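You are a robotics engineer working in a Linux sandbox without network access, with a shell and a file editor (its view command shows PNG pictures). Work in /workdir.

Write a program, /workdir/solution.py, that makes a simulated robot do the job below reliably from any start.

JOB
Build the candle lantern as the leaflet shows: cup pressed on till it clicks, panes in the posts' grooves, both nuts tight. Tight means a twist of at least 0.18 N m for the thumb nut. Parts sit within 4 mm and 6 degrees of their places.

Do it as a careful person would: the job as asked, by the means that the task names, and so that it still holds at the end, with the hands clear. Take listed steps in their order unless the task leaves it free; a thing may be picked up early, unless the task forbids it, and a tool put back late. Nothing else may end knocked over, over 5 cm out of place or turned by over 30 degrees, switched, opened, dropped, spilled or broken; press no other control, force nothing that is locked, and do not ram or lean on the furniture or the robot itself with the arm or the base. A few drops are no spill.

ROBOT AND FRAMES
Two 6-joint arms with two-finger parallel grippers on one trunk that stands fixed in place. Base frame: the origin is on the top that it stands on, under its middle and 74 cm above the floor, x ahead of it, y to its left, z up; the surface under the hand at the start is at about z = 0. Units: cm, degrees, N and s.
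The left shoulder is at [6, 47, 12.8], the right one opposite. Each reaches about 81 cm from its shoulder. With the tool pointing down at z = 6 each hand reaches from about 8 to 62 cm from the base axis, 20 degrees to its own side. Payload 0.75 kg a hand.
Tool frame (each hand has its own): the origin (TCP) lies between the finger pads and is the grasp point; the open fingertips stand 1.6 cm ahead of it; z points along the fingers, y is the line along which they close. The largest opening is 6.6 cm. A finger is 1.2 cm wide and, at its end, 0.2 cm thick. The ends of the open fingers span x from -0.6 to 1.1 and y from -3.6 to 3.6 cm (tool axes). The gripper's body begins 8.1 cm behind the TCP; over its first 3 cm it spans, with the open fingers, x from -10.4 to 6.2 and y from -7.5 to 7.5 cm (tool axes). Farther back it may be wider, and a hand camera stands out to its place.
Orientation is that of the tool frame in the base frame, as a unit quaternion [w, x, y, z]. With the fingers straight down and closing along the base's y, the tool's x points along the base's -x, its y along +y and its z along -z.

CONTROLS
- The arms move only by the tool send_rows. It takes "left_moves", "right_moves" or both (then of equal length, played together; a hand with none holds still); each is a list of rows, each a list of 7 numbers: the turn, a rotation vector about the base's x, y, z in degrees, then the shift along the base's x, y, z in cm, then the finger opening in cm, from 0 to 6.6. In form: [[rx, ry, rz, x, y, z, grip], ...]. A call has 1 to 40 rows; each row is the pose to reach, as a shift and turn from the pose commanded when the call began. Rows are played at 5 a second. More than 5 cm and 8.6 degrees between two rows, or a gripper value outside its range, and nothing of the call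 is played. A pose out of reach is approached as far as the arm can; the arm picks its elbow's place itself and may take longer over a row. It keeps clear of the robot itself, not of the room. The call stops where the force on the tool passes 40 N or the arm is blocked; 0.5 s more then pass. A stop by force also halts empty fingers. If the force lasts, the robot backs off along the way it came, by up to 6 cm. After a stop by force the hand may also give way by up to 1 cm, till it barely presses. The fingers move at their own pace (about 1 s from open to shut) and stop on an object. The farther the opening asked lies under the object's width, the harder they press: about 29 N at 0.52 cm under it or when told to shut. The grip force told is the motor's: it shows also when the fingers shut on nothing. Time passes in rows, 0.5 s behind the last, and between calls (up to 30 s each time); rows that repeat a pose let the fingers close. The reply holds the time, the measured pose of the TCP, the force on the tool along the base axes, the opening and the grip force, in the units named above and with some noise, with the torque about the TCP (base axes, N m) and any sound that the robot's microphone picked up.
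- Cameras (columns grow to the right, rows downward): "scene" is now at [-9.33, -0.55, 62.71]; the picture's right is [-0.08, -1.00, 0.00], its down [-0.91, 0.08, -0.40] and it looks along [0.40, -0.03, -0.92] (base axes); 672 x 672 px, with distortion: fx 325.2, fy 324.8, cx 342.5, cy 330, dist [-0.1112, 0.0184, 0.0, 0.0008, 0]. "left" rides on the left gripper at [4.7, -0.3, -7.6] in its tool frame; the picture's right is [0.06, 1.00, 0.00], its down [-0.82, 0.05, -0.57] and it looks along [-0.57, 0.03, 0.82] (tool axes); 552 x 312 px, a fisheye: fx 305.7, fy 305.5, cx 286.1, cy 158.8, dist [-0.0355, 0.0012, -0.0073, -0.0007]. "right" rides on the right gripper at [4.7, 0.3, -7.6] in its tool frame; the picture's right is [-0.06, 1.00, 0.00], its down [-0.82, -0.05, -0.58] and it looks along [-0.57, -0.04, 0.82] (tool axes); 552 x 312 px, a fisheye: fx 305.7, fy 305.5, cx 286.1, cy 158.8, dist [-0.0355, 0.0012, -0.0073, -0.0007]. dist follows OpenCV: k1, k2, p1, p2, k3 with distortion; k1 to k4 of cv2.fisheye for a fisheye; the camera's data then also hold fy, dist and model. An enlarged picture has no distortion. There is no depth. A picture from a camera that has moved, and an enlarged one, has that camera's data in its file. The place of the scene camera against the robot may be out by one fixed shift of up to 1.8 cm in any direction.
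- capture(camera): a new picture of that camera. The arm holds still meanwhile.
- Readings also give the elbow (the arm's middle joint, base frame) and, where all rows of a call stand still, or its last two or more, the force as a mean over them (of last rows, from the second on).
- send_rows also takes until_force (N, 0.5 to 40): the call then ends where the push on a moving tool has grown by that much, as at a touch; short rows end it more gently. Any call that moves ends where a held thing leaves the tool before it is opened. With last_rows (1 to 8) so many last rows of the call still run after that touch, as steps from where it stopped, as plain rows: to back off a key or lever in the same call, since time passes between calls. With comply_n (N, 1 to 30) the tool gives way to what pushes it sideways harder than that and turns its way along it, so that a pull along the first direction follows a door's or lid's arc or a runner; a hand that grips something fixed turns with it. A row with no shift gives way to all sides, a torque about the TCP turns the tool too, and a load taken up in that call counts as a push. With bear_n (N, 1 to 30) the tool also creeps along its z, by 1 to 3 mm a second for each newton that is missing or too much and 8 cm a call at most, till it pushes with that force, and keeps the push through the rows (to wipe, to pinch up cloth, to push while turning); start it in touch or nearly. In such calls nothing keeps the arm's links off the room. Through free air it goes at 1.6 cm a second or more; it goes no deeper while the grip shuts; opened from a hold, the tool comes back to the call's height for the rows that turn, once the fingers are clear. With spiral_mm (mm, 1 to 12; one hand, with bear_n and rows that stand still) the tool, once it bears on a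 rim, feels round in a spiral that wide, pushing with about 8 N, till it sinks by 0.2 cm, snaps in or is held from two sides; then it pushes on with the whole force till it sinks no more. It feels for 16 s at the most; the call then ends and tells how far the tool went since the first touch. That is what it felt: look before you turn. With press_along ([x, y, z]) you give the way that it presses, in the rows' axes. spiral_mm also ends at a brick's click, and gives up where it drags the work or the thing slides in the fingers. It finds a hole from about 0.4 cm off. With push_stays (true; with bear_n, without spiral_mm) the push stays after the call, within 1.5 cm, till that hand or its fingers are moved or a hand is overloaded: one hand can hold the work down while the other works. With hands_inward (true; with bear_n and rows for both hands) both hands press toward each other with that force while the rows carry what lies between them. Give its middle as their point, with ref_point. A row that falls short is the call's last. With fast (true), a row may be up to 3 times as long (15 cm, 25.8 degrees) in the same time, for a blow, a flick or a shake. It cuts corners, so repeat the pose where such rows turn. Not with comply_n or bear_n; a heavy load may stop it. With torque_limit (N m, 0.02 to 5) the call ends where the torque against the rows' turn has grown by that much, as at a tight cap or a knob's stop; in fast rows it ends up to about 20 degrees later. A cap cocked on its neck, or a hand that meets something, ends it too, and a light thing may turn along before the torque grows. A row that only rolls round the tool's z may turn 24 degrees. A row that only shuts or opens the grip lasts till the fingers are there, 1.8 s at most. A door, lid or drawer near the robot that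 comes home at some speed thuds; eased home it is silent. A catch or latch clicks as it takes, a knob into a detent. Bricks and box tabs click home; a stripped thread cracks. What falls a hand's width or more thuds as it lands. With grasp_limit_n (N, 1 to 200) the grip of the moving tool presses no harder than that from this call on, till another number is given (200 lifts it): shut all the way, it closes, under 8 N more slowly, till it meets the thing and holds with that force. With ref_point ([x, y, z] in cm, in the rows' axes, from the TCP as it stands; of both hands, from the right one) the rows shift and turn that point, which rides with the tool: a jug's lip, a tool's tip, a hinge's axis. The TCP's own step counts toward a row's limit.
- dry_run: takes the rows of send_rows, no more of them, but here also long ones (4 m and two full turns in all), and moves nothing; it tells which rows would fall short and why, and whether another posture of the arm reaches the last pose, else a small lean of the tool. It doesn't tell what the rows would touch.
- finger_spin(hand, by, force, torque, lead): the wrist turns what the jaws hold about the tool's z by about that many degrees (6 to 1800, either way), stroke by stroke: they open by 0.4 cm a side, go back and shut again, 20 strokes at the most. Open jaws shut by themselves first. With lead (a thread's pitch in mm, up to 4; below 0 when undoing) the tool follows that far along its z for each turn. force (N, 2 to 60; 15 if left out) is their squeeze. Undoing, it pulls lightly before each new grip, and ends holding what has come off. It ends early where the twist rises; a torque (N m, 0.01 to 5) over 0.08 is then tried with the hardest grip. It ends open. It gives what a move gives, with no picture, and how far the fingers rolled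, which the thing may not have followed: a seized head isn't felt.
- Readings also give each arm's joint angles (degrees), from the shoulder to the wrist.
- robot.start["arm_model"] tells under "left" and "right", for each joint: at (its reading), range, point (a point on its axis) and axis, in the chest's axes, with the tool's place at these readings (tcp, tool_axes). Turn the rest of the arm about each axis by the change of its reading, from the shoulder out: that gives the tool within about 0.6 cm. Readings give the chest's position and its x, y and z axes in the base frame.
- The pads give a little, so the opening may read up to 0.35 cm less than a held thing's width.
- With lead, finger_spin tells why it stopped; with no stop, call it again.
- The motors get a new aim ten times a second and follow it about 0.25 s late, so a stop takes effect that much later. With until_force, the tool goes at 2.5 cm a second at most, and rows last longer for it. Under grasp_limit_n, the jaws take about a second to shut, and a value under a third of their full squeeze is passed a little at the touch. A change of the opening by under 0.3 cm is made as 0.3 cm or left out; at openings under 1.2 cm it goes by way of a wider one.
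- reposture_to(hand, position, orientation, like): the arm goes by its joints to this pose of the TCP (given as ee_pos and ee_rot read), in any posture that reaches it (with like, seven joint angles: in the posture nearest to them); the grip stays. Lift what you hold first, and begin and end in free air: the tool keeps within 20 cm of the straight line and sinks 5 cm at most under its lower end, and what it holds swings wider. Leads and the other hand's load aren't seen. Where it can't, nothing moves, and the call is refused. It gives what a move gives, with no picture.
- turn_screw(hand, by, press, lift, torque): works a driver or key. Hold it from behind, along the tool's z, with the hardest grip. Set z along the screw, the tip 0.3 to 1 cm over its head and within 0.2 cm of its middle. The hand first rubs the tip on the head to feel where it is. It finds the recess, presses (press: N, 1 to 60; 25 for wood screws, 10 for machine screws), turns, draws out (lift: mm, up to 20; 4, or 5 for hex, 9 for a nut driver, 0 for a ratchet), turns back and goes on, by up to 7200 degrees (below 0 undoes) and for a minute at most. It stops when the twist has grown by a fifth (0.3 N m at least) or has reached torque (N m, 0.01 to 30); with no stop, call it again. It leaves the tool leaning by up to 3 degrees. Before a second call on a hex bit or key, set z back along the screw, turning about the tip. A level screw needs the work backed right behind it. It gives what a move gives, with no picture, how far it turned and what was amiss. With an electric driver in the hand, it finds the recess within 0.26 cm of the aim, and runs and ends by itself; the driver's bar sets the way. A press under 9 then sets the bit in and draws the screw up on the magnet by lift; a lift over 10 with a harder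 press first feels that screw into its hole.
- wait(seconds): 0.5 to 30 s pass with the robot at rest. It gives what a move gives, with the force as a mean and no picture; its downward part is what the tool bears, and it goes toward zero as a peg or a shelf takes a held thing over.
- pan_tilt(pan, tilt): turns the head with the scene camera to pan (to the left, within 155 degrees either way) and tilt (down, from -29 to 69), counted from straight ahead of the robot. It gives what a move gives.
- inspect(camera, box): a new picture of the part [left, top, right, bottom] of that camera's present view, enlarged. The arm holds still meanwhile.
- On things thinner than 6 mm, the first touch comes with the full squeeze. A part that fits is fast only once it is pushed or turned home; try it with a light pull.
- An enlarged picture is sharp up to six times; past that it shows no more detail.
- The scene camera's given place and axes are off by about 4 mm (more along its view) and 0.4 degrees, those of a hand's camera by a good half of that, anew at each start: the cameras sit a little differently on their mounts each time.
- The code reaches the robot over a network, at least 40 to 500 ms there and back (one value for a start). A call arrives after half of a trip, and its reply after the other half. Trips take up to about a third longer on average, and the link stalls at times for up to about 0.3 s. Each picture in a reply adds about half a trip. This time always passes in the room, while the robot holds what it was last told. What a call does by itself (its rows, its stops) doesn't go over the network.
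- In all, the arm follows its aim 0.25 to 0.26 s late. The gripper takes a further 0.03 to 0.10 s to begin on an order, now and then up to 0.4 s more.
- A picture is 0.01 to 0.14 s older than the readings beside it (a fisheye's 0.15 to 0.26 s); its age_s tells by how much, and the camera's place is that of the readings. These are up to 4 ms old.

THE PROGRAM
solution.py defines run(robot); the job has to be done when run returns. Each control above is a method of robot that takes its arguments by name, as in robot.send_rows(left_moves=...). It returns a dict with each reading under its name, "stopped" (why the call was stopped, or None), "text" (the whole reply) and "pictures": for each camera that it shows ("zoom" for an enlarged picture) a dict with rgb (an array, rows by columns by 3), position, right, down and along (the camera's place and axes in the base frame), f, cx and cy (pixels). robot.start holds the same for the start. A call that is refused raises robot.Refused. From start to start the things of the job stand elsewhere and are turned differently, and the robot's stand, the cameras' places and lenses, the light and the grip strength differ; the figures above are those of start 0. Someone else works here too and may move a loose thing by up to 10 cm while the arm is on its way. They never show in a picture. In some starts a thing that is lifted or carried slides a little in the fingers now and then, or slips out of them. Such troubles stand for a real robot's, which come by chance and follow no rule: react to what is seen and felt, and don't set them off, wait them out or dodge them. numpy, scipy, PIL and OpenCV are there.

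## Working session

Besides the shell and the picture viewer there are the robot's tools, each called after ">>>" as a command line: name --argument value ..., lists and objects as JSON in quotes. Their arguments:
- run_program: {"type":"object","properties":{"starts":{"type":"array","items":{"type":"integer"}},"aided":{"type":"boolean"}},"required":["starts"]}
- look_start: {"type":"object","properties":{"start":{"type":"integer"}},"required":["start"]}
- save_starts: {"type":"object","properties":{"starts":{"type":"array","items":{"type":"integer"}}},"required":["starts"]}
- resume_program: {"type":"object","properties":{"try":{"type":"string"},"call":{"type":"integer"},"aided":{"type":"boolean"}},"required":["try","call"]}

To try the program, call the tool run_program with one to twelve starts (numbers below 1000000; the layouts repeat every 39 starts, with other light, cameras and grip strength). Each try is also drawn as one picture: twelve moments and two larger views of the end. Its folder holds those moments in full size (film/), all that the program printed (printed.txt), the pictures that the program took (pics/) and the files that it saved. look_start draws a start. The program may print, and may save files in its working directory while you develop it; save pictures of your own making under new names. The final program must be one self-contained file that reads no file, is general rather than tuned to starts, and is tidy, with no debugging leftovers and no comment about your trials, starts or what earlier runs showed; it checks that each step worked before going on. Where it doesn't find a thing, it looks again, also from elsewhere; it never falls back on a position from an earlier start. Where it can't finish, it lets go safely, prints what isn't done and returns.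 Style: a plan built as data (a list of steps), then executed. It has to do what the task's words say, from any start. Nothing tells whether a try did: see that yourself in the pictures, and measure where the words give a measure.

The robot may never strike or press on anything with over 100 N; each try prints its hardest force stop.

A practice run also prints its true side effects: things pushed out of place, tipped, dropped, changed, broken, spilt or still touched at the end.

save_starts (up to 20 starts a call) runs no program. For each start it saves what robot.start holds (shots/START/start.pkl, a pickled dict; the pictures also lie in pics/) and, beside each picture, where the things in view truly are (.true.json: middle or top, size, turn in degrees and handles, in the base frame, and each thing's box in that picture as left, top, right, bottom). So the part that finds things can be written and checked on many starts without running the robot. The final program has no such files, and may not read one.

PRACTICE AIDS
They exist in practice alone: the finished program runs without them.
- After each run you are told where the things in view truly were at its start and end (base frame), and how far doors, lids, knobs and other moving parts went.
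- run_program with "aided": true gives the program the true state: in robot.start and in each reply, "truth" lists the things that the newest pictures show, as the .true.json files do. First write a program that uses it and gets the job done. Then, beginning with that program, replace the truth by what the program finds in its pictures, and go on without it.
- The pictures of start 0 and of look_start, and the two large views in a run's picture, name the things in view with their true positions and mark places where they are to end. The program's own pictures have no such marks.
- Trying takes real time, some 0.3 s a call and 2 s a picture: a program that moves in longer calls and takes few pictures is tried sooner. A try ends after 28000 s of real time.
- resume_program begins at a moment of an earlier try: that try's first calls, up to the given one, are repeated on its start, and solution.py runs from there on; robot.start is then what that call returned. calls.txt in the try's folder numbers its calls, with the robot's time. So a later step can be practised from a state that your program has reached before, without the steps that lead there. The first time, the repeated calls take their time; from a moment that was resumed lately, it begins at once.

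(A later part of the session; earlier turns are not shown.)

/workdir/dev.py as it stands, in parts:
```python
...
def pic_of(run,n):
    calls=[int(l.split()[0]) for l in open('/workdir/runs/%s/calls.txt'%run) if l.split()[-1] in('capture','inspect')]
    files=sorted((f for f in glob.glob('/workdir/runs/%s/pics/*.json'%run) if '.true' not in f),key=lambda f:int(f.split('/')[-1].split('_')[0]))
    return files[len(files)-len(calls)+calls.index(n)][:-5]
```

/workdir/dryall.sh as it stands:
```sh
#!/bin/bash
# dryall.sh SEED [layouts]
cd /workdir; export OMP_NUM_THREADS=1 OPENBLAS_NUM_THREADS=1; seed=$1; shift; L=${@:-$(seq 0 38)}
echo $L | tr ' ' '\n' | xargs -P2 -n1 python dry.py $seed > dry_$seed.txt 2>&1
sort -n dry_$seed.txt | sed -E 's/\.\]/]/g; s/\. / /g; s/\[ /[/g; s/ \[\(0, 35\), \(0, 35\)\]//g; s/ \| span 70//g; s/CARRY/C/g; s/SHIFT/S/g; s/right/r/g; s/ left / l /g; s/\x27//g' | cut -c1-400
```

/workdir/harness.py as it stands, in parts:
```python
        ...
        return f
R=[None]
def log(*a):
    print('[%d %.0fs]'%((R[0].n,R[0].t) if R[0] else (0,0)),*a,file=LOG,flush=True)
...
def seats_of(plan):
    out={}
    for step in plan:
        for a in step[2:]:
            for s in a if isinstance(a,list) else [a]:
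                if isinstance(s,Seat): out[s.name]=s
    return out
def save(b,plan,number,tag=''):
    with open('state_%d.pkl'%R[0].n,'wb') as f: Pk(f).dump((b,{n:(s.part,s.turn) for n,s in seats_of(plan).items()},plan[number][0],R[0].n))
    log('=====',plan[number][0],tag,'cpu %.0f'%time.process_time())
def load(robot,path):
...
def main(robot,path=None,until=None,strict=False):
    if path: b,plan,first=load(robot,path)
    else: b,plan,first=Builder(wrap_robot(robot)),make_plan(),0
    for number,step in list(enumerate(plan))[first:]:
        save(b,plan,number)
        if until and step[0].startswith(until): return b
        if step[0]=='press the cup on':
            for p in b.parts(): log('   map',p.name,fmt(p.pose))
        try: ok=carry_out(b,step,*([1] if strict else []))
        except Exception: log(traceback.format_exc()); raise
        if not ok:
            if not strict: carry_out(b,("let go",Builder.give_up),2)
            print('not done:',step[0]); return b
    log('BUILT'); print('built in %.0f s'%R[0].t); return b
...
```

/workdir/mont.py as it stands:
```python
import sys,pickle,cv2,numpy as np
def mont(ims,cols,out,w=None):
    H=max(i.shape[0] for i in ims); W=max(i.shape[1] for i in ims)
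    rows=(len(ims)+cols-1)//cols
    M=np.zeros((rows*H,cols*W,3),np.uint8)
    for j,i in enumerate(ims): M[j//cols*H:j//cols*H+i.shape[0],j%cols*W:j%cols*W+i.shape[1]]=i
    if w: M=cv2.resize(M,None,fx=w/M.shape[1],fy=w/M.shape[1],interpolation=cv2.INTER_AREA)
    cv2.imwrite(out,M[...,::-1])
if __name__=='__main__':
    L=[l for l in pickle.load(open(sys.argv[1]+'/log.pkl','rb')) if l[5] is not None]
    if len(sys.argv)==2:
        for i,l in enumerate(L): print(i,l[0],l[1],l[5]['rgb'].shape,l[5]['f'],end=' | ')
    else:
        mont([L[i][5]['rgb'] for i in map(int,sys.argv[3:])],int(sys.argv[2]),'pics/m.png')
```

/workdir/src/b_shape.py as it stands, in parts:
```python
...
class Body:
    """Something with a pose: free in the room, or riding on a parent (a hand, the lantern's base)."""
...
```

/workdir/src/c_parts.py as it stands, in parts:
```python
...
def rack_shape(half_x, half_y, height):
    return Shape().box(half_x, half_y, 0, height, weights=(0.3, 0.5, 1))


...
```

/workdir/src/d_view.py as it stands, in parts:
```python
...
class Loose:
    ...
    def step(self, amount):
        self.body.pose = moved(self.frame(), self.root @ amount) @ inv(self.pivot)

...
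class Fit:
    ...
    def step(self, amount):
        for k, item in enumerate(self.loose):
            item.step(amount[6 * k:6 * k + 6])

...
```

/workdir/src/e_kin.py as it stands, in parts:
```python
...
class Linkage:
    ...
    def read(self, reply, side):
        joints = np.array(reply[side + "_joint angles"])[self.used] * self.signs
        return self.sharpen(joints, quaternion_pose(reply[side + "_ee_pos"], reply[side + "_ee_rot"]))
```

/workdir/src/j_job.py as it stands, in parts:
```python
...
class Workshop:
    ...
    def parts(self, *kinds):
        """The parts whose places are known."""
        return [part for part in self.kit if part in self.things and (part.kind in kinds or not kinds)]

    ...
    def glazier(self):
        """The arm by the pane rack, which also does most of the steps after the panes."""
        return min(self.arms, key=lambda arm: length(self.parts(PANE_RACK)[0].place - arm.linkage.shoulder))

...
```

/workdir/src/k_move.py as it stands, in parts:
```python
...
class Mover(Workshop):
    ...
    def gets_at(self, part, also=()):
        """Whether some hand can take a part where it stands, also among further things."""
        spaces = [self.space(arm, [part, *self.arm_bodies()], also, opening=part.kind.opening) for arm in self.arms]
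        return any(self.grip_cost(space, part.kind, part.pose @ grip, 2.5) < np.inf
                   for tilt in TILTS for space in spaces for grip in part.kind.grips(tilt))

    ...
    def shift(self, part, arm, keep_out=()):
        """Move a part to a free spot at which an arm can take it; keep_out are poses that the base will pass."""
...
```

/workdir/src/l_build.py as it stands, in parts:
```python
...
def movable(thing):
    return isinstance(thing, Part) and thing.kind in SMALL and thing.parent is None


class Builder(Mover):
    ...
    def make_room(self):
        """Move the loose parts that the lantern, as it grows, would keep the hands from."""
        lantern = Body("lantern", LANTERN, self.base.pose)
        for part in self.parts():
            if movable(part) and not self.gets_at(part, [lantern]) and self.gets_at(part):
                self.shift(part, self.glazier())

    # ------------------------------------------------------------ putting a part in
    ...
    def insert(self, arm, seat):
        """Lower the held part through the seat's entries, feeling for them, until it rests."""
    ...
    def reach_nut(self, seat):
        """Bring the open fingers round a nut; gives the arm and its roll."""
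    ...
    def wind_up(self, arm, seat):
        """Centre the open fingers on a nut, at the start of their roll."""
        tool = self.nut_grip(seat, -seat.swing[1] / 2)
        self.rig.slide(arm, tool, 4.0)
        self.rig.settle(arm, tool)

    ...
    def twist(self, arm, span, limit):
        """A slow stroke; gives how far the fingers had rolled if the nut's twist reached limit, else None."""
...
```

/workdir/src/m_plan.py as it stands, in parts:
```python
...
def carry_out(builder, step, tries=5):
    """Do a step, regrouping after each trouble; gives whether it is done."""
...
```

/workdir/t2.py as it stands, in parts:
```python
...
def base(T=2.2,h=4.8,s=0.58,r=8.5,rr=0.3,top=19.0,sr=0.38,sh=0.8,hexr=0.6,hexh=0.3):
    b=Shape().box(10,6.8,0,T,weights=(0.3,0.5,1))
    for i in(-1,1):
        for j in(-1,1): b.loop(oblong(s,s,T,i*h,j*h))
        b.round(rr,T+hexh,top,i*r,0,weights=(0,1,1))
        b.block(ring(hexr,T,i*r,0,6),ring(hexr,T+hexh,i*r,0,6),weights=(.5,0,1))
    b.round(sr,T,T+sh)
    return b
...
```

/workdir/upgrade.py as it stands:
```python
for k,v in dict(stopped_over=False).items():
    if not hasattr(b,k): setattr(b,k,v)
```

>>> resume_program --try "034_start44" --call 42 --aided true

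```text
start 44: the program ran to its end; ended at 280 s after 122 calls; force stops 0; side effects: none; picture: runs/036_start44/film.png
truly, at the start (base frame, cm): lantern base middle [31.1, -0.7, 9.5], turned -163.0 degrees; beeswax candle middle [14.0, -1.1, 3.5], turned 154.0 degrees; corner post middle [42.5, 30.4, 8.5], turned -90.0 degrees; glass pane middle [40.5, -24.4, 7.0], turned 0.0 degrees; corner post middle [42.5, 24.8, 8.5], turned 0.0 degrees; glass pane middle [40.5, -29.4, 7.0], turned 0.0 degrees; corner post middle [42.5, 19.2, 8.5], turned -90.0 degrees; glass pane middle [40.5, -34.6, 7.0], turned 0.0 degrees; corner post middle [42.5, 13.6, 8.5], turned 180.0 degrees; glass pane middle [40.5, -39.4, 7.0], turned 0.0 degrees; top frame middle [13.7, 26.9, 0.8], turned -157.0 degrees; copper hood middle [24.9, -26.6, 2.8], turned 123.0 degrees; strap handle middle [29.8, -45.3, 3.8], turned -92.0 degrees; candle cup middle [12.7, -19.2, 1.7], turned 74.0 degrees; thumb nut middle [24.4, -13.4, 0.8], turned 17.0 degrees; thumb nut middle [43.1, -49.9, 0.8], turned 27.0 degrees
truly, at the end (base frame, cm): lantern base middle [31.1, -0.7, 9.5], turned -163.0 degrees; beeswax candle middle [14.0, -1.1, 3.5], turned 154.0 degrees; corner post middle [42.5, 30.5, 8.5], turned -91.0 degrees; glass pane middle [40.5, -24.4, 7.0], turned 0.0 degrees; corner post middle [42.5, 24.8, 8.5], turned 0.0 degrees; glass pane middle [40.5, -29.4, 7.0], turned 0.0 degrees; corner post middle [42.5, 19.2, 8.5], turned -90.0 degrees; glass pane middle [40.5, -34.6, 7.0], turned 0.0 degrees; corner post middle [42.5, 13.6, 8.5], turned 180.0 degrees; glass pane middle [40.5, -39.4, 7.0], turned 0.0 degrees; top frame middle [13.7, 26.9, 0.8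], turned -157.0 degrees; copper hood middle [24.9, -26.6, 2.8], turned 123.0 degrees; strap handle middle [29.8, -45.3, 3.8], turned -92.0 degrees; candle cup middle [12.7, -19.2, 1.7], turned 74.0 degrees; thumb nut middle [24.4, -13.4, 0.8], turned 17.0 degrees; thumb nut middle [43.1, -49.9, 0.8], turned 27.0 degrees
```

```bash
cd /workdir; grep -v "truth\|^left_\|^right_\|^chest\|^head\|^t:\|joints allow" runs/036_start44/log.txt | cut -c1-260; grep truth runs/036_start44/log.txt | grep -v "42.5\|40.5" | cut -c1-100; sed -n 14,36p runs/036_start44/raw.txt | cut -c1-140
```

```text
[44 86s] look r OK pane 0.80/46 pane r 0.63/67 | hand [-0.   -0.02  0.01  0.11  0.03  0.02] | pane [ 0.    0.01  0.   -0.63  0.04  0.1 ] | pane rack [ 0.08  0.04 -0.   -0.    0.   -0.16] 0.2s
[46 88s] look r OK pane 0.89/64 pane r 0.42/72 | hand [ 0.02 -0.01 -0.04  0.02  0.02  0.01] | pane [ 0.    0.    0.01 -0.02 -0.01  0.  ] | pane rack [-0.01  0.    0.   -0.   -0.   -0.  ] 0.2s
[54 103s] INHAND pane sunk 2.63 [ 0.05 -0.06 -0.01  0.14  0.48  0.5 ] [(np.float64(0.45), np.float64(-2.6)), (np.float64(0.44), np.float64(-1.7)), (np.float64(0.73), np.float64(-0.8)), (np.float64(0.73), np.float64(0.1)), (np.float64(0.73), np.float64(1.0))] 0
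[77 136s] INHAND pane sunk -0.08 [ 0.09 -0.12 -0.08  0.31  0.56  0.5 ] [(np.float64(0.72), np.float64(0.0)), (np.float64(0.72), np.float64(0.9)), (np.float64(0.4), np.float64(1.8)), (np.float64(0.31), np.float64(2.7)), (np.float64(0.37), np.float64(3.6))] 0.72
[77 136s] after (50.03 -40.10 2.07 y89.7 l0.6)
[80 142s] INHAND pane sunk -0.02 [-0.14  0.06  0.06 -0.   -0.82 -1.02] [(np.float64(0.62), np.float64(0.1)), (np.float64(0.6), np.float64(1.0)), (np.float64(0.59), np.float64(1.9)), (np.float64(0.48), np.float64(2.8)), (np.float64(0.46), np.float64(3.7)), (np.
[96 170s] look l OK post 0.70/68 post r 0.61/68 | hand [ 0.    0.01 -0.01 -0.01 -0.    0.  ] | post [ 0.01 -0.    0.01  0.03  0.15 -0.18] | post rack [-0.01 -0.02  0.    0.    0.   -0.05] 0.2s
[96 170s] grooves [24.14 22.97 19.82 20.96] -89.90102262037031
[98 172s] look l OK post 0.76/90 post r 0.69/77 | hand [-0.    0.01 -0.05 -0.02  0.05 -0.07] | post [-0.01 -0.    0.01 -0.07 -0.05  0.02] | post rack [ 0.   -0.    0.    0.   -0.    0.04] 0.2s
[98 172s] grooves [37.52 34.48 30.73 33.77] -89.84249503133465
[106 186s] INHAND post sunk 2.53 [ 0.06 -0.11 -0.03  0.54 -0.21  0.35] [(np.float64(0.41), np.float64(-2.6)), (np.float64(0.48), np.float64(-1.7)), (np.float64(0.66), np.float64(-0.8)), (np.float64(0.65), np.float64(0.1)), (np.float64(0.65), np.float64(1.0)), 
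[126 216s] INHAND post sunk -0.05 [-0.   -0.06 -0.05  0.42  0.2   0.36] [(np.float64(0.68), np.float64(0.0)), (np.float64(0.68), np.float64(0.9)), (np.float64(0.43), np.float64(1.8)), (np.float64(0.38), np.float64(2.7)), (np.float64(0.31), np.float64(3.6)), (n
[126 216s] after (36.04 29.87 3.91 y-90.2 l0.6)
[129 221s] INHAND post sunk -0.03 [ 0.01  0.    0.03 -0.02  0.1  -0.02] [(np.float64(0.71), np.float64(0.1)), (np.float64(0.71), np.float64(1.0)), (np.float64(0.48), np.float64(1.9)), (np.float64(0.43), np.float64(2.8)), (np.float64(0.35), np.float64(3.7)), (n
[146 252s] look l OK post 0.73/100 post r 0.63/56 | hand [-0.    0.02 -0.02  0.   -0.02 -0.02] | post [-0.02 -0.01  0.01 -0.05  0.49 -0.13] | post rack [-0.01 -0.04  0.    0.    0.    0.06] 0.2s
[146 252s] grooves [38.64 33.57 29.09 34.15] -89.9877306523832
[149 257s] STOPPED stopped in row 4 (left hand): the torque grew by the amount asked; the commanded pose is now the measured one
[149 257s] t: 257.4
stopped in row 4 (left hand): the torque grew by the amount asked; the commanded pose is now the measured one
[149 257s] j [-0.13  0.08 -0.15  0.13  0.31  6.58] aim was [-0.63 -0.1  -0.22  0.91 -0.5  -0.8 ]
[150 259s] rest [ 0.01  0.01 -0.02  0.    0.    0.  ] [0.   0.02 0.02]
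[151 260s] back [-0.14  0.06 -0.13  0.35  0.27 -0.14] [ 0.03 -0.05 -0.02]
[152 262s] STOPPED stopped in row 6 (left hand): the torque grew by the amount asked; the commanded pose is now the measured one
[152 262s] t: 262.4
stopped in row 6 (left hand): the torque grew by the amount asked; the commanded pose is now the measured one
[152 262s] j [-0.32 -0.02  0.02  0.4   0.09 -9.75] aim was [ 0.01  0.02 -0.02 -0.22  0.04  0.14]
[153 264s] rest [ 0.01  0.01 -0.02  0.    0.    0.  ] [ 0.12 -0.03 -0.06]
[154 266s] back [-0.06  0.04 -0.05 -0.08  0.17  0.11] [-0.08  0.   -0.01]
[155 267s] STOPPED stopped in row 6 (left hand): the torque grew by the amount asked; the commanded pose is now the measured one
[155 267s] t: 267.4
stopped in row 6 (left hand): the torque grew by the amount asked; the commanded pose is now the measured one
[155 267s] j [ 0.18 -0.05 -0.01 -0.52  0.24  8.82] aim was [-0.25 -0.06  0.07  0.48 -0.08 -0.11]
[156 269s] rest [-0.   -0.   -0.    0.01  0.   -0.02] [-0.01  0.1   0.  ]
[157 270s] back [ 0.2  -0.09  0.09 -0.22  0.11 -0.15] [-0.06  0.08  0.02]
[158 272s] 0.5 [ 0.19 -0.03  0.68]
[159 273s] -0.5 [ 0.08 -0.02 -0.52]
[160 275s] 0.5 [0.01 0.03 0.54]
[161 276s] -0.5 [ 0.05 -0.07 -0.26]
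[162 278s] 0.5 [-0.13 -0.04  0.51]
[77 136s]    truth glass pane [49.4, -40.3, 8.6] 90.0 0 [2.1, 15.0]
[126 216s]    truth corner post [36.0, 29.5, 10.3] -90.0 1 [2.3, 18.3]
[144 247s]    truth corner post [42.6, 30.3, 8.5] -90.0 0 [0.5, 16.5]
60 112.7 send_rows 4 r [49.54, -40.08, 12.84] 0.2 32.8 [-1.5, -0.4, 1.2] [0.13, -0.11, -0.02] 0.0 1798781530
61 114.1 send_rows 4 r [49.57, -40.06, 12.69] 0.2 33.4 [-0.9, 0.8, 4.4] [-0.09, -0.15, -0.04] 0.0 1798781531
62 115.5 send_rows 4 r [49.49, -40.06, 12.71] 0.2 33.6 [11.5, 1.8, 3.8] [-0.29, 0.27, -0.03] 0.0 1798781534
63 117.0 send_rows 4 r [49.51, -40.05, 12.69] 0.2 32.8 [1.4, 0.3, 9.3] [-0.54, 0.34, 0.02] 0.0 1798781536
64 118.4 send_rows 4 r [49.51, -40.05, 12.7] 0.31 3.8 [2.5, 0.3, -1.5] [0.11, -0.09, -0.06] 0.0 1798781537
65 120.4 send_rows 4 r [49.57, -40.02, 12.46] 0.31 2.5 [1.5, -0.6, 6.1] [0.04, 0.31, 0.01] 0.0 1798781540
66 121.8 send_rows 4 r [49.65, -40.03, 12.32] 0.31 3.1 [2.2, 1.2, 8.1] [-0.01, 0.4, 0.01] 0.0 1798781542
67 123.3 send_rows 4 r [49.66, -40.01, 12.14] 0.31 3.0 [1.3, -0.5, 8.5] [0.0, 0.35, -0.01] 0.0 1798781544
68 124.7 send_rows 4 r [49.69, -39.99, 11.85] 0.31 3.9 [1.4, 0.7, 9.1] [-0.07, 0.35, 0.03] 0.0 1798781546
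69 126.2 send_rows 4 r [49.61, -40.01, 11.41] 0.31 2.9 [7.4, 1.3, 5.8] [0.03, 0.36, -0.01] 0.0 1798781548
70 127.6 send_rows 4 r [49.57, -40.05, 11.04] 0.31 3.2 [1.0, -0.3, 8.1] [-0.01, 0.29, 0.08] 0.0 1798781550
71 129.0 send_rows 4 r [49.52, -40.05, 10.59] 0.31 2.5 [-2.6, 0.2, 6.3] [0.04, -0.04, 0.0] 0.0 1798781552
72 130.5 send_rows 4 r [49.53, -40.05, 10.24] 0.31 3.5 [0.1, -0.5, 7.6] [-0.02, 0.26, 0.02] 0.0 1798781555
73 131.9 send_rows 4 r [49.51, -40.02, 9.95] 0.31 3.3 [-4.7, -0.9, 3.8] [0.04, -0.25, -0.01] 0.0 1798781557
74 133.5 send_rows 4 r [49.5, -40.02, 9.95] 0.2 33.1 [0.9, -1.2, 1.8] [0.19, -0.12, -0.01] 0.0 1798781559
75 135.5 send_rows 7 r [49.36, -40.03, 12.05] 0.2 33.2 [2.5, 1.3, -7.2] [0.0, -0.32, 0.05] 0.0 1798781561
78 141.7 send_rows 21 r [40.74, -39.21, 18.81] 0.2 33.2 [0.4, -0.4, 3.3] [-0.09, 0.3, 0.04] 0.0 1798781572
81 145.4 send_rows 5 r [40.56, -39.24, 13.85] 0.2 32.6 [-1.0, 0.5, 3.2] [-0.15, 0.26, 0.01] 0.0 1798781580
82 146.9 send_rows 4 r [40.71, -39.24, 12.94] 0.2 33.0 [0.4, 0.8, 3.7] [-0.05, 0.32, -0.02] 0.0 1798781582
83 148.3 send_rows 4 r [40.65, -39.31, 11.9] 0.2 32.8 [-0.3, -1.5, 2.0] [-0.11, 0.19, 0.04] 0.0 1798781584
84 149.8 send_rows 4 r [40.74, -39.26, 11.37] 0.2 33.3 [0.3, -1.0, 3.6] [-0.06, 0.27, 0.05] 0.0 1798781586
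85 151.2 send_rows 4 r [40.77, -39.24, 11.14] 0.2 33.1 [1.0, -1.4, 3.3] [-0.05, 0.28, 0.0] 0.0 1798781588
86 152.6 send_rows 4 r [40.7, -39.23, 10.95] 0.2 32.8 [1.4, -0.8, 3.6] [-0.04, 0.3, 0.0] 0.0 1798781590
```

```bash
cd /workdir
export OMP_NUM_THREADS=1 OPENBLAS_NUM_THREADS=1; /usr/bin/time -v python t22.py 39 2>&1 | grep -E "Maximum res|Elapsed"; free -m; ./dryall.sh 2
```

```text
               total        used        free      shared  buff/cache   available
Mem:            3984         348        3564          13         297        3636
Swap:              0           0           0
0 ok 22s lrllllrrrrlrrrr max (3.5, pane) | C 1.5 [16 -6] 45.0 40 1.5 [nut] | S nut r 0.8 [12 -4] [8 -22]
1 ok 21s llllllrrrrlrrrr max (3.8, pane) | C 1.7 [19 -7] 30.0 -54 1.5 [hood] | S hood r 0.8 [16 -1] [24 -24]
2 ok 27s rlllllrrrrlrrrr max (3.5, pane) | S candle r 2.7 [47 -21] [12 12] | C 1.9 [16 -7] 45.0 46 1.5 [hood] | S hood r 1.2 [28 -15] [26 -20]
3 ok 25s llllllrrrrlrrrr max (3.8, pane) | C 1.7 [16 -5] 45.0 -46 1.5 [nut] | S nut r 1.0 [24 -12] [26 -30] | S nut l 1.9 [38 23] [34 -4]
4 ok 41s rlllllrrrrlrrrr max (3.8, pane) | C 3.3 [19 5] 75.0 -15 1.5 [strap, candle, nut] | S candle l 0.8 [16 2] [8 18] | S strap r 2.9 [37 -3] [36 -30] | S nut r 4.7 [28 18] [20 -24] | C 0.7 [16 -6] 45.0 -30 1.5 []
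5 ok 22s rlllllrrrrlrrrr max (3.5, pane) | C 0.3 [25 7] 15.0 -2 1.5 [] | C 2.0 [16 -6] 45.0 30 1.5 [nut] | S nut r 1.2 [24 -13] [30 -18]
6 ok 19s rrllllrrrrlrrrr max (3.5, pane) | C 1.6 [16 -6] 45.0 -69 1.5 [hood] | S hood r 0.8 [9 -9] [50 -30]
7 ok 26s llllllrrrrlrrrr max (3.9, pane) | S nut r 7.5 [55 6] [50 -40] | C 2.7 [16 -6] 45.0 -45 1.5 [hood, strap] | S strap r 1.0 [24 -18] [28 -26] | S hood r 1.1 [31 -7] [32 -34]
8 ok 22s lrllllrrrrlrrrr max (3.5, pane) | C 0.8 [23.5 4 ] 30.0 -52 1.5 [] | C 1.1 [16 -5] 45.0 15 1.5 []
9 FAIL make room round the base: there is no way to move the nut 12s ll max (1.2, cup) | 
10 ok 16s lrllllrrrrlrrrr max (3.5, pane) | C 0.8 [16 -7] 45.0 28 1.5 []
11 ok 23s lrllllrrrrlrrrr max (3.5, pane) | C 1.3 [19 4] 90.0 24 1.5 [hood] | S hood r 1.0 [19 -1] [32 -26] | C 0.6 [16 -6] 45.0 -45 1.5 []
12 ok 22s llllllrrrrlrrrr max (3.8, pane) | C 0.3 [34 13] 165.0 73 1.5 [(0, 35), (0, 52)] [] | C 1.7 [16 -6] 45.0 60 1.5 [(0, 35), (0, 52)] [hood] | S hood r 1.5 [27 -2] [32 -16]
13 ok 40s llllllrrrrlrrrr max (3.5, pane) | C 1.3 [34 13] 60.0 1 1.5 [nut] | S nut r 0.8 [20 4] [24 -22] | S candle l 4.1 [38 34] [26 28] | C 1.8 [16 -7] 45.0 -15 1.5 [hood] | S hood r 0.8 [10 -11] [30 -42]
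14 ok 22s lrllllrrrrlrrrr max (3.5, pane) | C 0.5 [22 4] 15.0 -52 1.5 [] | C 0.9 [16 -6] 45.0 30 1.5 [] | S nut r 3.2 [63 -18] [40 -8]
15 ok 24s lrllllrrrrlrrrr max (3.4, pane) | C 2.3 [19 3] 15.0 -85 1.5 [strap, nut] | S strap r 0.8 [18 2] [34 -40] | S nut r 1.8 [30 -8] [30 -16] | C 1.7 [19 -7] 30.0 15 1.5 [nut] | S nut r 2.1 [30 -16] [28 -20]
16 ok 22s lrllllrrrrlrrrr max (3.4, pane) | C 1.3 [20.5 4 ] 15.0 17 1.5 [hood] | S hood r 0.9 [26 -8] [32 -18] | C 1.4 [19 -6] 30.0 15 1.5 []
17 ok 23s lrllllrrrrlrrrr max (3.5, pane) | C 1.3 [17.5 5 ] 15.0 -88 1.5 [nut] | S nut r 0.9 [24 -3] [18 -24] | C 1.5 [16 -6] 45.0 30 6.0 []
18 ok 38s llllllrrrrlrrrr max (3.5, pane) | C 2.9 [32.5 10 ] 30.0 43 3.5 [(-25, 52), (0, 35)] [candle] | S candle l 0.8 [21 1] [14 12] | S cup r 4.3 [50 -10] [10 20] | C 1.6 [16 -6] 45.0 15 1.5 [nut] | S nut l 0.8 [15 2] [12 12] | S nut l 1.8 [12 12] [34 -4]
19 ok 21s llllllrrrrlrrrr max (3.5, pane) | C 0.3 [26.5 8 ] 150.0 2 1.5 [] | C 1.8 [16 -7] 45.0 75 1.5 [(0, 35), (-25, 52)] [nut] | S nut r 2.1 [25 -21] [24 -22]
20 ok 22s lrllllrrrrlrrrr max (3.5, pane) | C 1.3 [19 5] 135.0 59 6.0 [] | C 0.6 [16 -6] 45.0 -90 1.5 []
21 ok 22s lrllllrrrrlrrrr max (3.5, pane) | C 0.3 [29.5 10 ] 75.0 -2 1.5 [] | C 1.7 [16 -6] 45.0 -30 1.5 [hood] | S hood r 0.8 [17 -10] [24 -24]
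22 ok 25s rrllllrrrrlrrrr max (3.5, pane) | C 3.7 [16 -6] 45.0 -48 1.5 [hood, nut, nut] | S hood r 0.8 [5 -19] [30 -40] | S nut r 1.7 [17 -6] [18 -24] | S nut l 1.8 [16 9] [14 12] | S nut l 2.0 [14 12] [34 -4]
23 ok 29s llllllrrrrlrrrr max (3.5, pane) | C 1.6 [34 15] 15.0 -7 1.5 [] | S candle r 1.4 [28 -34] [16 12] | C 2.7 [16 -6] 45.0 30 1.5 [strap, nut] | S strap r 1.1 [28 -4] [26 -32] | S nut r 0.8 [13 -4] [8 -22]
24 ok 20s llllllrrrrlrrrr max (3.5, pane) | C 4.1 [16 -6] 45.0 -45 1.5 [hood] | S hood r 0.8 [17 -12] [18 -26]
25 ok 19s rrllllrrrrlrrrr max (3.4, pane) | C 0.3 [28 8] 150.0 -31 1.5 [] | C 0.8 [19 -7] 30.0 60 1.5 [(0, 35), (-25, 52)] []
26 ok 36s llllllrrrrlrrrr max (3.5, pane) | S nut l 1.9 [53 6] [32 -8] | C 1.3 [38.5 17 ] 120.0 26 1.5 [(0, 35), (0, 52)] [nut] | S nut l 1.3 [30 12] [28 4] | C 2.7 [16 -6] 45.0 -75 1.5 [(0, 35), (0, 52)] [nut, nut] | S nut r 1.6 [32 -8] [34 -12] | S nut l 0.9 [28 4] [16 14] | S nut l 2.5 [16 14] [34 -4]
27 ok 22s llllllrrrrlrrrr max (3.8, pane) | C 0.3 [28 7] 105.0 2 1.5 [] | C 2.9 [19 -7] 30.0 -75 1.5 [hood, nut] | S hood r 0.8 [18 -16] [18 -26] | S nut r 0.9 [9 -20] [8 -22]
28 ok 22s llllllrrrrlrrrr max (3.8, pane) | C 0.3 [35.5 14 ] 75.0 6 1.5 [] | C 1.6 [16 -6] 45.0 -30 1.5 [nut] | S nut r 0.9 [16 -15] [24 -22]
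29 ok 21s lrllllrrrrlrrrr max (3.6, pane) | C 0.3 [20.5 4 ] 105.0 2 1.5 [] | C 2.5 [16 -6] 60.0 -45 1.5 [nut] | S nut r 0.8 [14 -18] [14 -24]
30 ok 26s rrllllrrrrlrrrr max (3.5, pane) | C 0.3 [32.5 10 ] 45.0 -9 1.5 [] | C 2.7 [16 -6] 45.0 0 1.5 [hood, nut] | S hood r 0.8 [23 -10] [36 -10] | S nut r 0.8 [7 -11] [14 -24]
31 ok 20s rrllllrrrrlrrrr max (3.5, pane) | C 0.4 [23.5 6 ] 15.0 -1 1.5 [] | C 0.8 [16 -6] 45.0 30 1.5 []
32 ok 19s llllllrrrrllrrr max (3.5, pane) | C 3.1 [16 -7] 45.0 -55 1.5 [nut] | S nut r 0.8 [10 -15] [16 -24]
33 ok 30s llllllrrrrlrrrr max (3.5, pane) | C 1.5 [32.5 12 ] 165.0 2 1.5 [(0, 35), (0, 52)] [] | S candle r 1.4 [8 -21] [8 10] | C 3.8 [16 -6] 45.0 60 1.5 [(0, 35), (0, 52)] [hood, nut, nut] | S hood r 0.8 [13 -12] [26 -22] | S nut r 0.9 [15 -5] [14 -24] | S nut r 1.0 [21 -2] [38 -6]
34 ok 29s llllllrrrrlrrrr max (3.5, pane) | C 0.3 [34 13] 165.0 36 1.5 [(0, 35), (0, 52)] [] | C 1.8 [19 -7] 30.0 45 1.5 [(0, 35), (0, 52)] [hood] | S hood r 1.2 [28 -4] [32 -22]
35 ok 24s llllllrrrrlrrrr max (3.5, pane) | C 0.3 [34 11] 135.0 39 1.5 [] | C 1.8 [16 -6] 45.0 -90 1.5 [hood] | S hood r 0.9 [26 -7] [18 -26]
36 ok 23s lrllllrrrrlrrrr max (4.0, candle) | C 2.7 [16 -6] 45.0 79 1.5 [(-25, 35), (-25, 35)] [hood, nut] | S hood r 0.8 [12 -20] [18 -26] | S nut r 1.3 [13 -11] [26 -22]
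37 ok 23s llllllrrrrlrrrr max (3.5, pane) | C 0.3 [32.5 12 ] 165.0 -3 1.5 [(0, 35), (0, 52)] [] | C 3.0 [16 -6] 45.0 60 1.5 [(0, 35), (0, 52)] [hood, nut] | S hood r 0.8 [14 -25] [30 -46] | S nut r 0.8 [17 -11] [24 -22]
38 ok 22s llllllrrrrllrrr max (3.9, pane) | S cup l 2.2 [32 -10] [18 22] | C 3.0 [16 -6] 45.0 -40 1.5 [nut] | S nut r 1.1 [26 -2] [34 -8]
```

```bash
cd /workdir && python - <<'E'
def sub(f,a,b):
    s=open('src/'+f).read(); assert s.count(a)==1,(f,a,s.count(a)); open('src/'+f,'w').write(s.replace(a,b))
sub('l_build.py','''        """Move the loose parts that the lantern, as it grows, would keep the hands from."""
        lantern = Body("lantern", LANTERN, self.base.pose)
        for part in self.parts():
            if movable(part) and not self.gets_at(part, [lantern]) and self.gets_at(part):
                self.shift(part, self.glazier())
''','''    """Move the tall parts that the posts would keep the hands from."""
        posts = Body("posts", rack_shape(SOCKET + 1.1, SOCKET + 1.1, BOARD + POST + TENON), self.base.pose)
        for part in self.parts(STRAP, HOOD):
            if not self.gets_at(part, [posts]) and self.gets_at(part):
                self.shift(part, self.glazier())
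'''.replace('    """Move','        """Move',1))
s=open('harness.py').read()
s=s.replace("'cpu %.0f'%time.process_time())","'cpu %.0f'%time.process_time(),'rss',__import__('resource').getrusage(0).ru_maxrss//1024,time.strftime('%H:%M'))")
open('harness.py','w').write(s)
E
export OMP_NUM_THREADS=1 OPENBLAS_NUM_THREADS=1; ./dryall.sh 1 4 9 7 26; python -c "
import sys,resource; sys.argv=['t22.py','39']
exec(open('t22.py').read()); print('RSS',resource.getrusage(0).ru_maxrss//1024)" | tail -2 | cut -c1-200
```

```text
4 ok 22s llllllrrrrlrrlr max (3.8, pane) | S strap r 3.1 [37 -3] [28 -28] | C 1.1 [16 -6] 45.0 -45 3.5 []
7 ok 23s llllllrrrrlrrrr max (3.8, pane) | C 2.8 [19 -7] 30.0 -60 1.5 [hood, strap] | S strap r 1.0 [24 -18] [28 -26] | S hood r 1.0 [31 -7] [32 -34] | S nut l 4.2 [55 6] [36 -4]
9 ok 22s llllllrrrrlrrrr max (3.8, pane) | C 1.7 [16 -6] 45.0 -40 1.5 [strap] | S strap r 1.1 [7 -13] [24 -28] | S nut l 3.5 [50 -1] [36 -2]
26 ok 23s llllllrrrrlrrrr max (3.8, pane) | C 1.3 [38.5 17 ] 120.0 26 1.5 [(0, 35), (0, 52)] [nut] | S nut l 1.8 [30 12] [34 -8] | C 0.8 [16 -6] 45.0 -75 1.5 [(0, 35), (0, 52)] [] | S nut l 1.7 [53 6] [36 -6]
[ 66.  64.  14.  65. -15.  47. -15. -64.   7. -75.  72. -64.  75. -60.  76.  43.] (52.51 1.76 0.00 y-8.7 l0.0)Traceback (most recent call last):
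  File "<string>", line 3, in <module>
    exec(open('t22.py').read()); print('RSS',resource.getrusage(0).ru_maxrss//1024)
    ~~~~^^^^^^^^^^^^^^^^^^^^^^^
  File "<string>", line 27, in <module>
  File "/workdir/src/h_sight.py", line 120, in find
    part, before, ranked = bodies[0], bodies[0].pose, []
                           ~~~~~~^^^
TypeError: 'Kind' object is not subscriptable
```

```bash
cd /workdir && cat > solution.py <<'E'
import sys; sys.path.insert(0,'/workdir')
def run(robot):
    import harness as H
    H.cv2.setNumThreads(1)
    b=H.main(robot,until='check the lantern')
    nuts=[s for s in H.LAST['seats'].values() if s.swing]
    if len(nuts)==2 and H.LAST.get('until'):
        for seat in nuts:
            arm,span=b.reach_nut(seat); b.wind_up(arm,seat); H.log('VERIFY',b.twist(arm,span,0.18))
        print('finished',H.carry_out(b,H.LAST['plan'][-1],2))
E
python - <<'E'
s=open('/workdir/harness.py').read()
s=s.replace("        if until and step[0].startswith(until): return b","        LAST.update(seats=seats_of(plan),plan=plan)\n        if until and step[0].startswith(until): LAST['until']=1; return b").replace("R=[None]\n","R=[None]; LAST={}\n")
open('/workdir/harness.py','w').write(s)
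E
```

```text
(no output)
```

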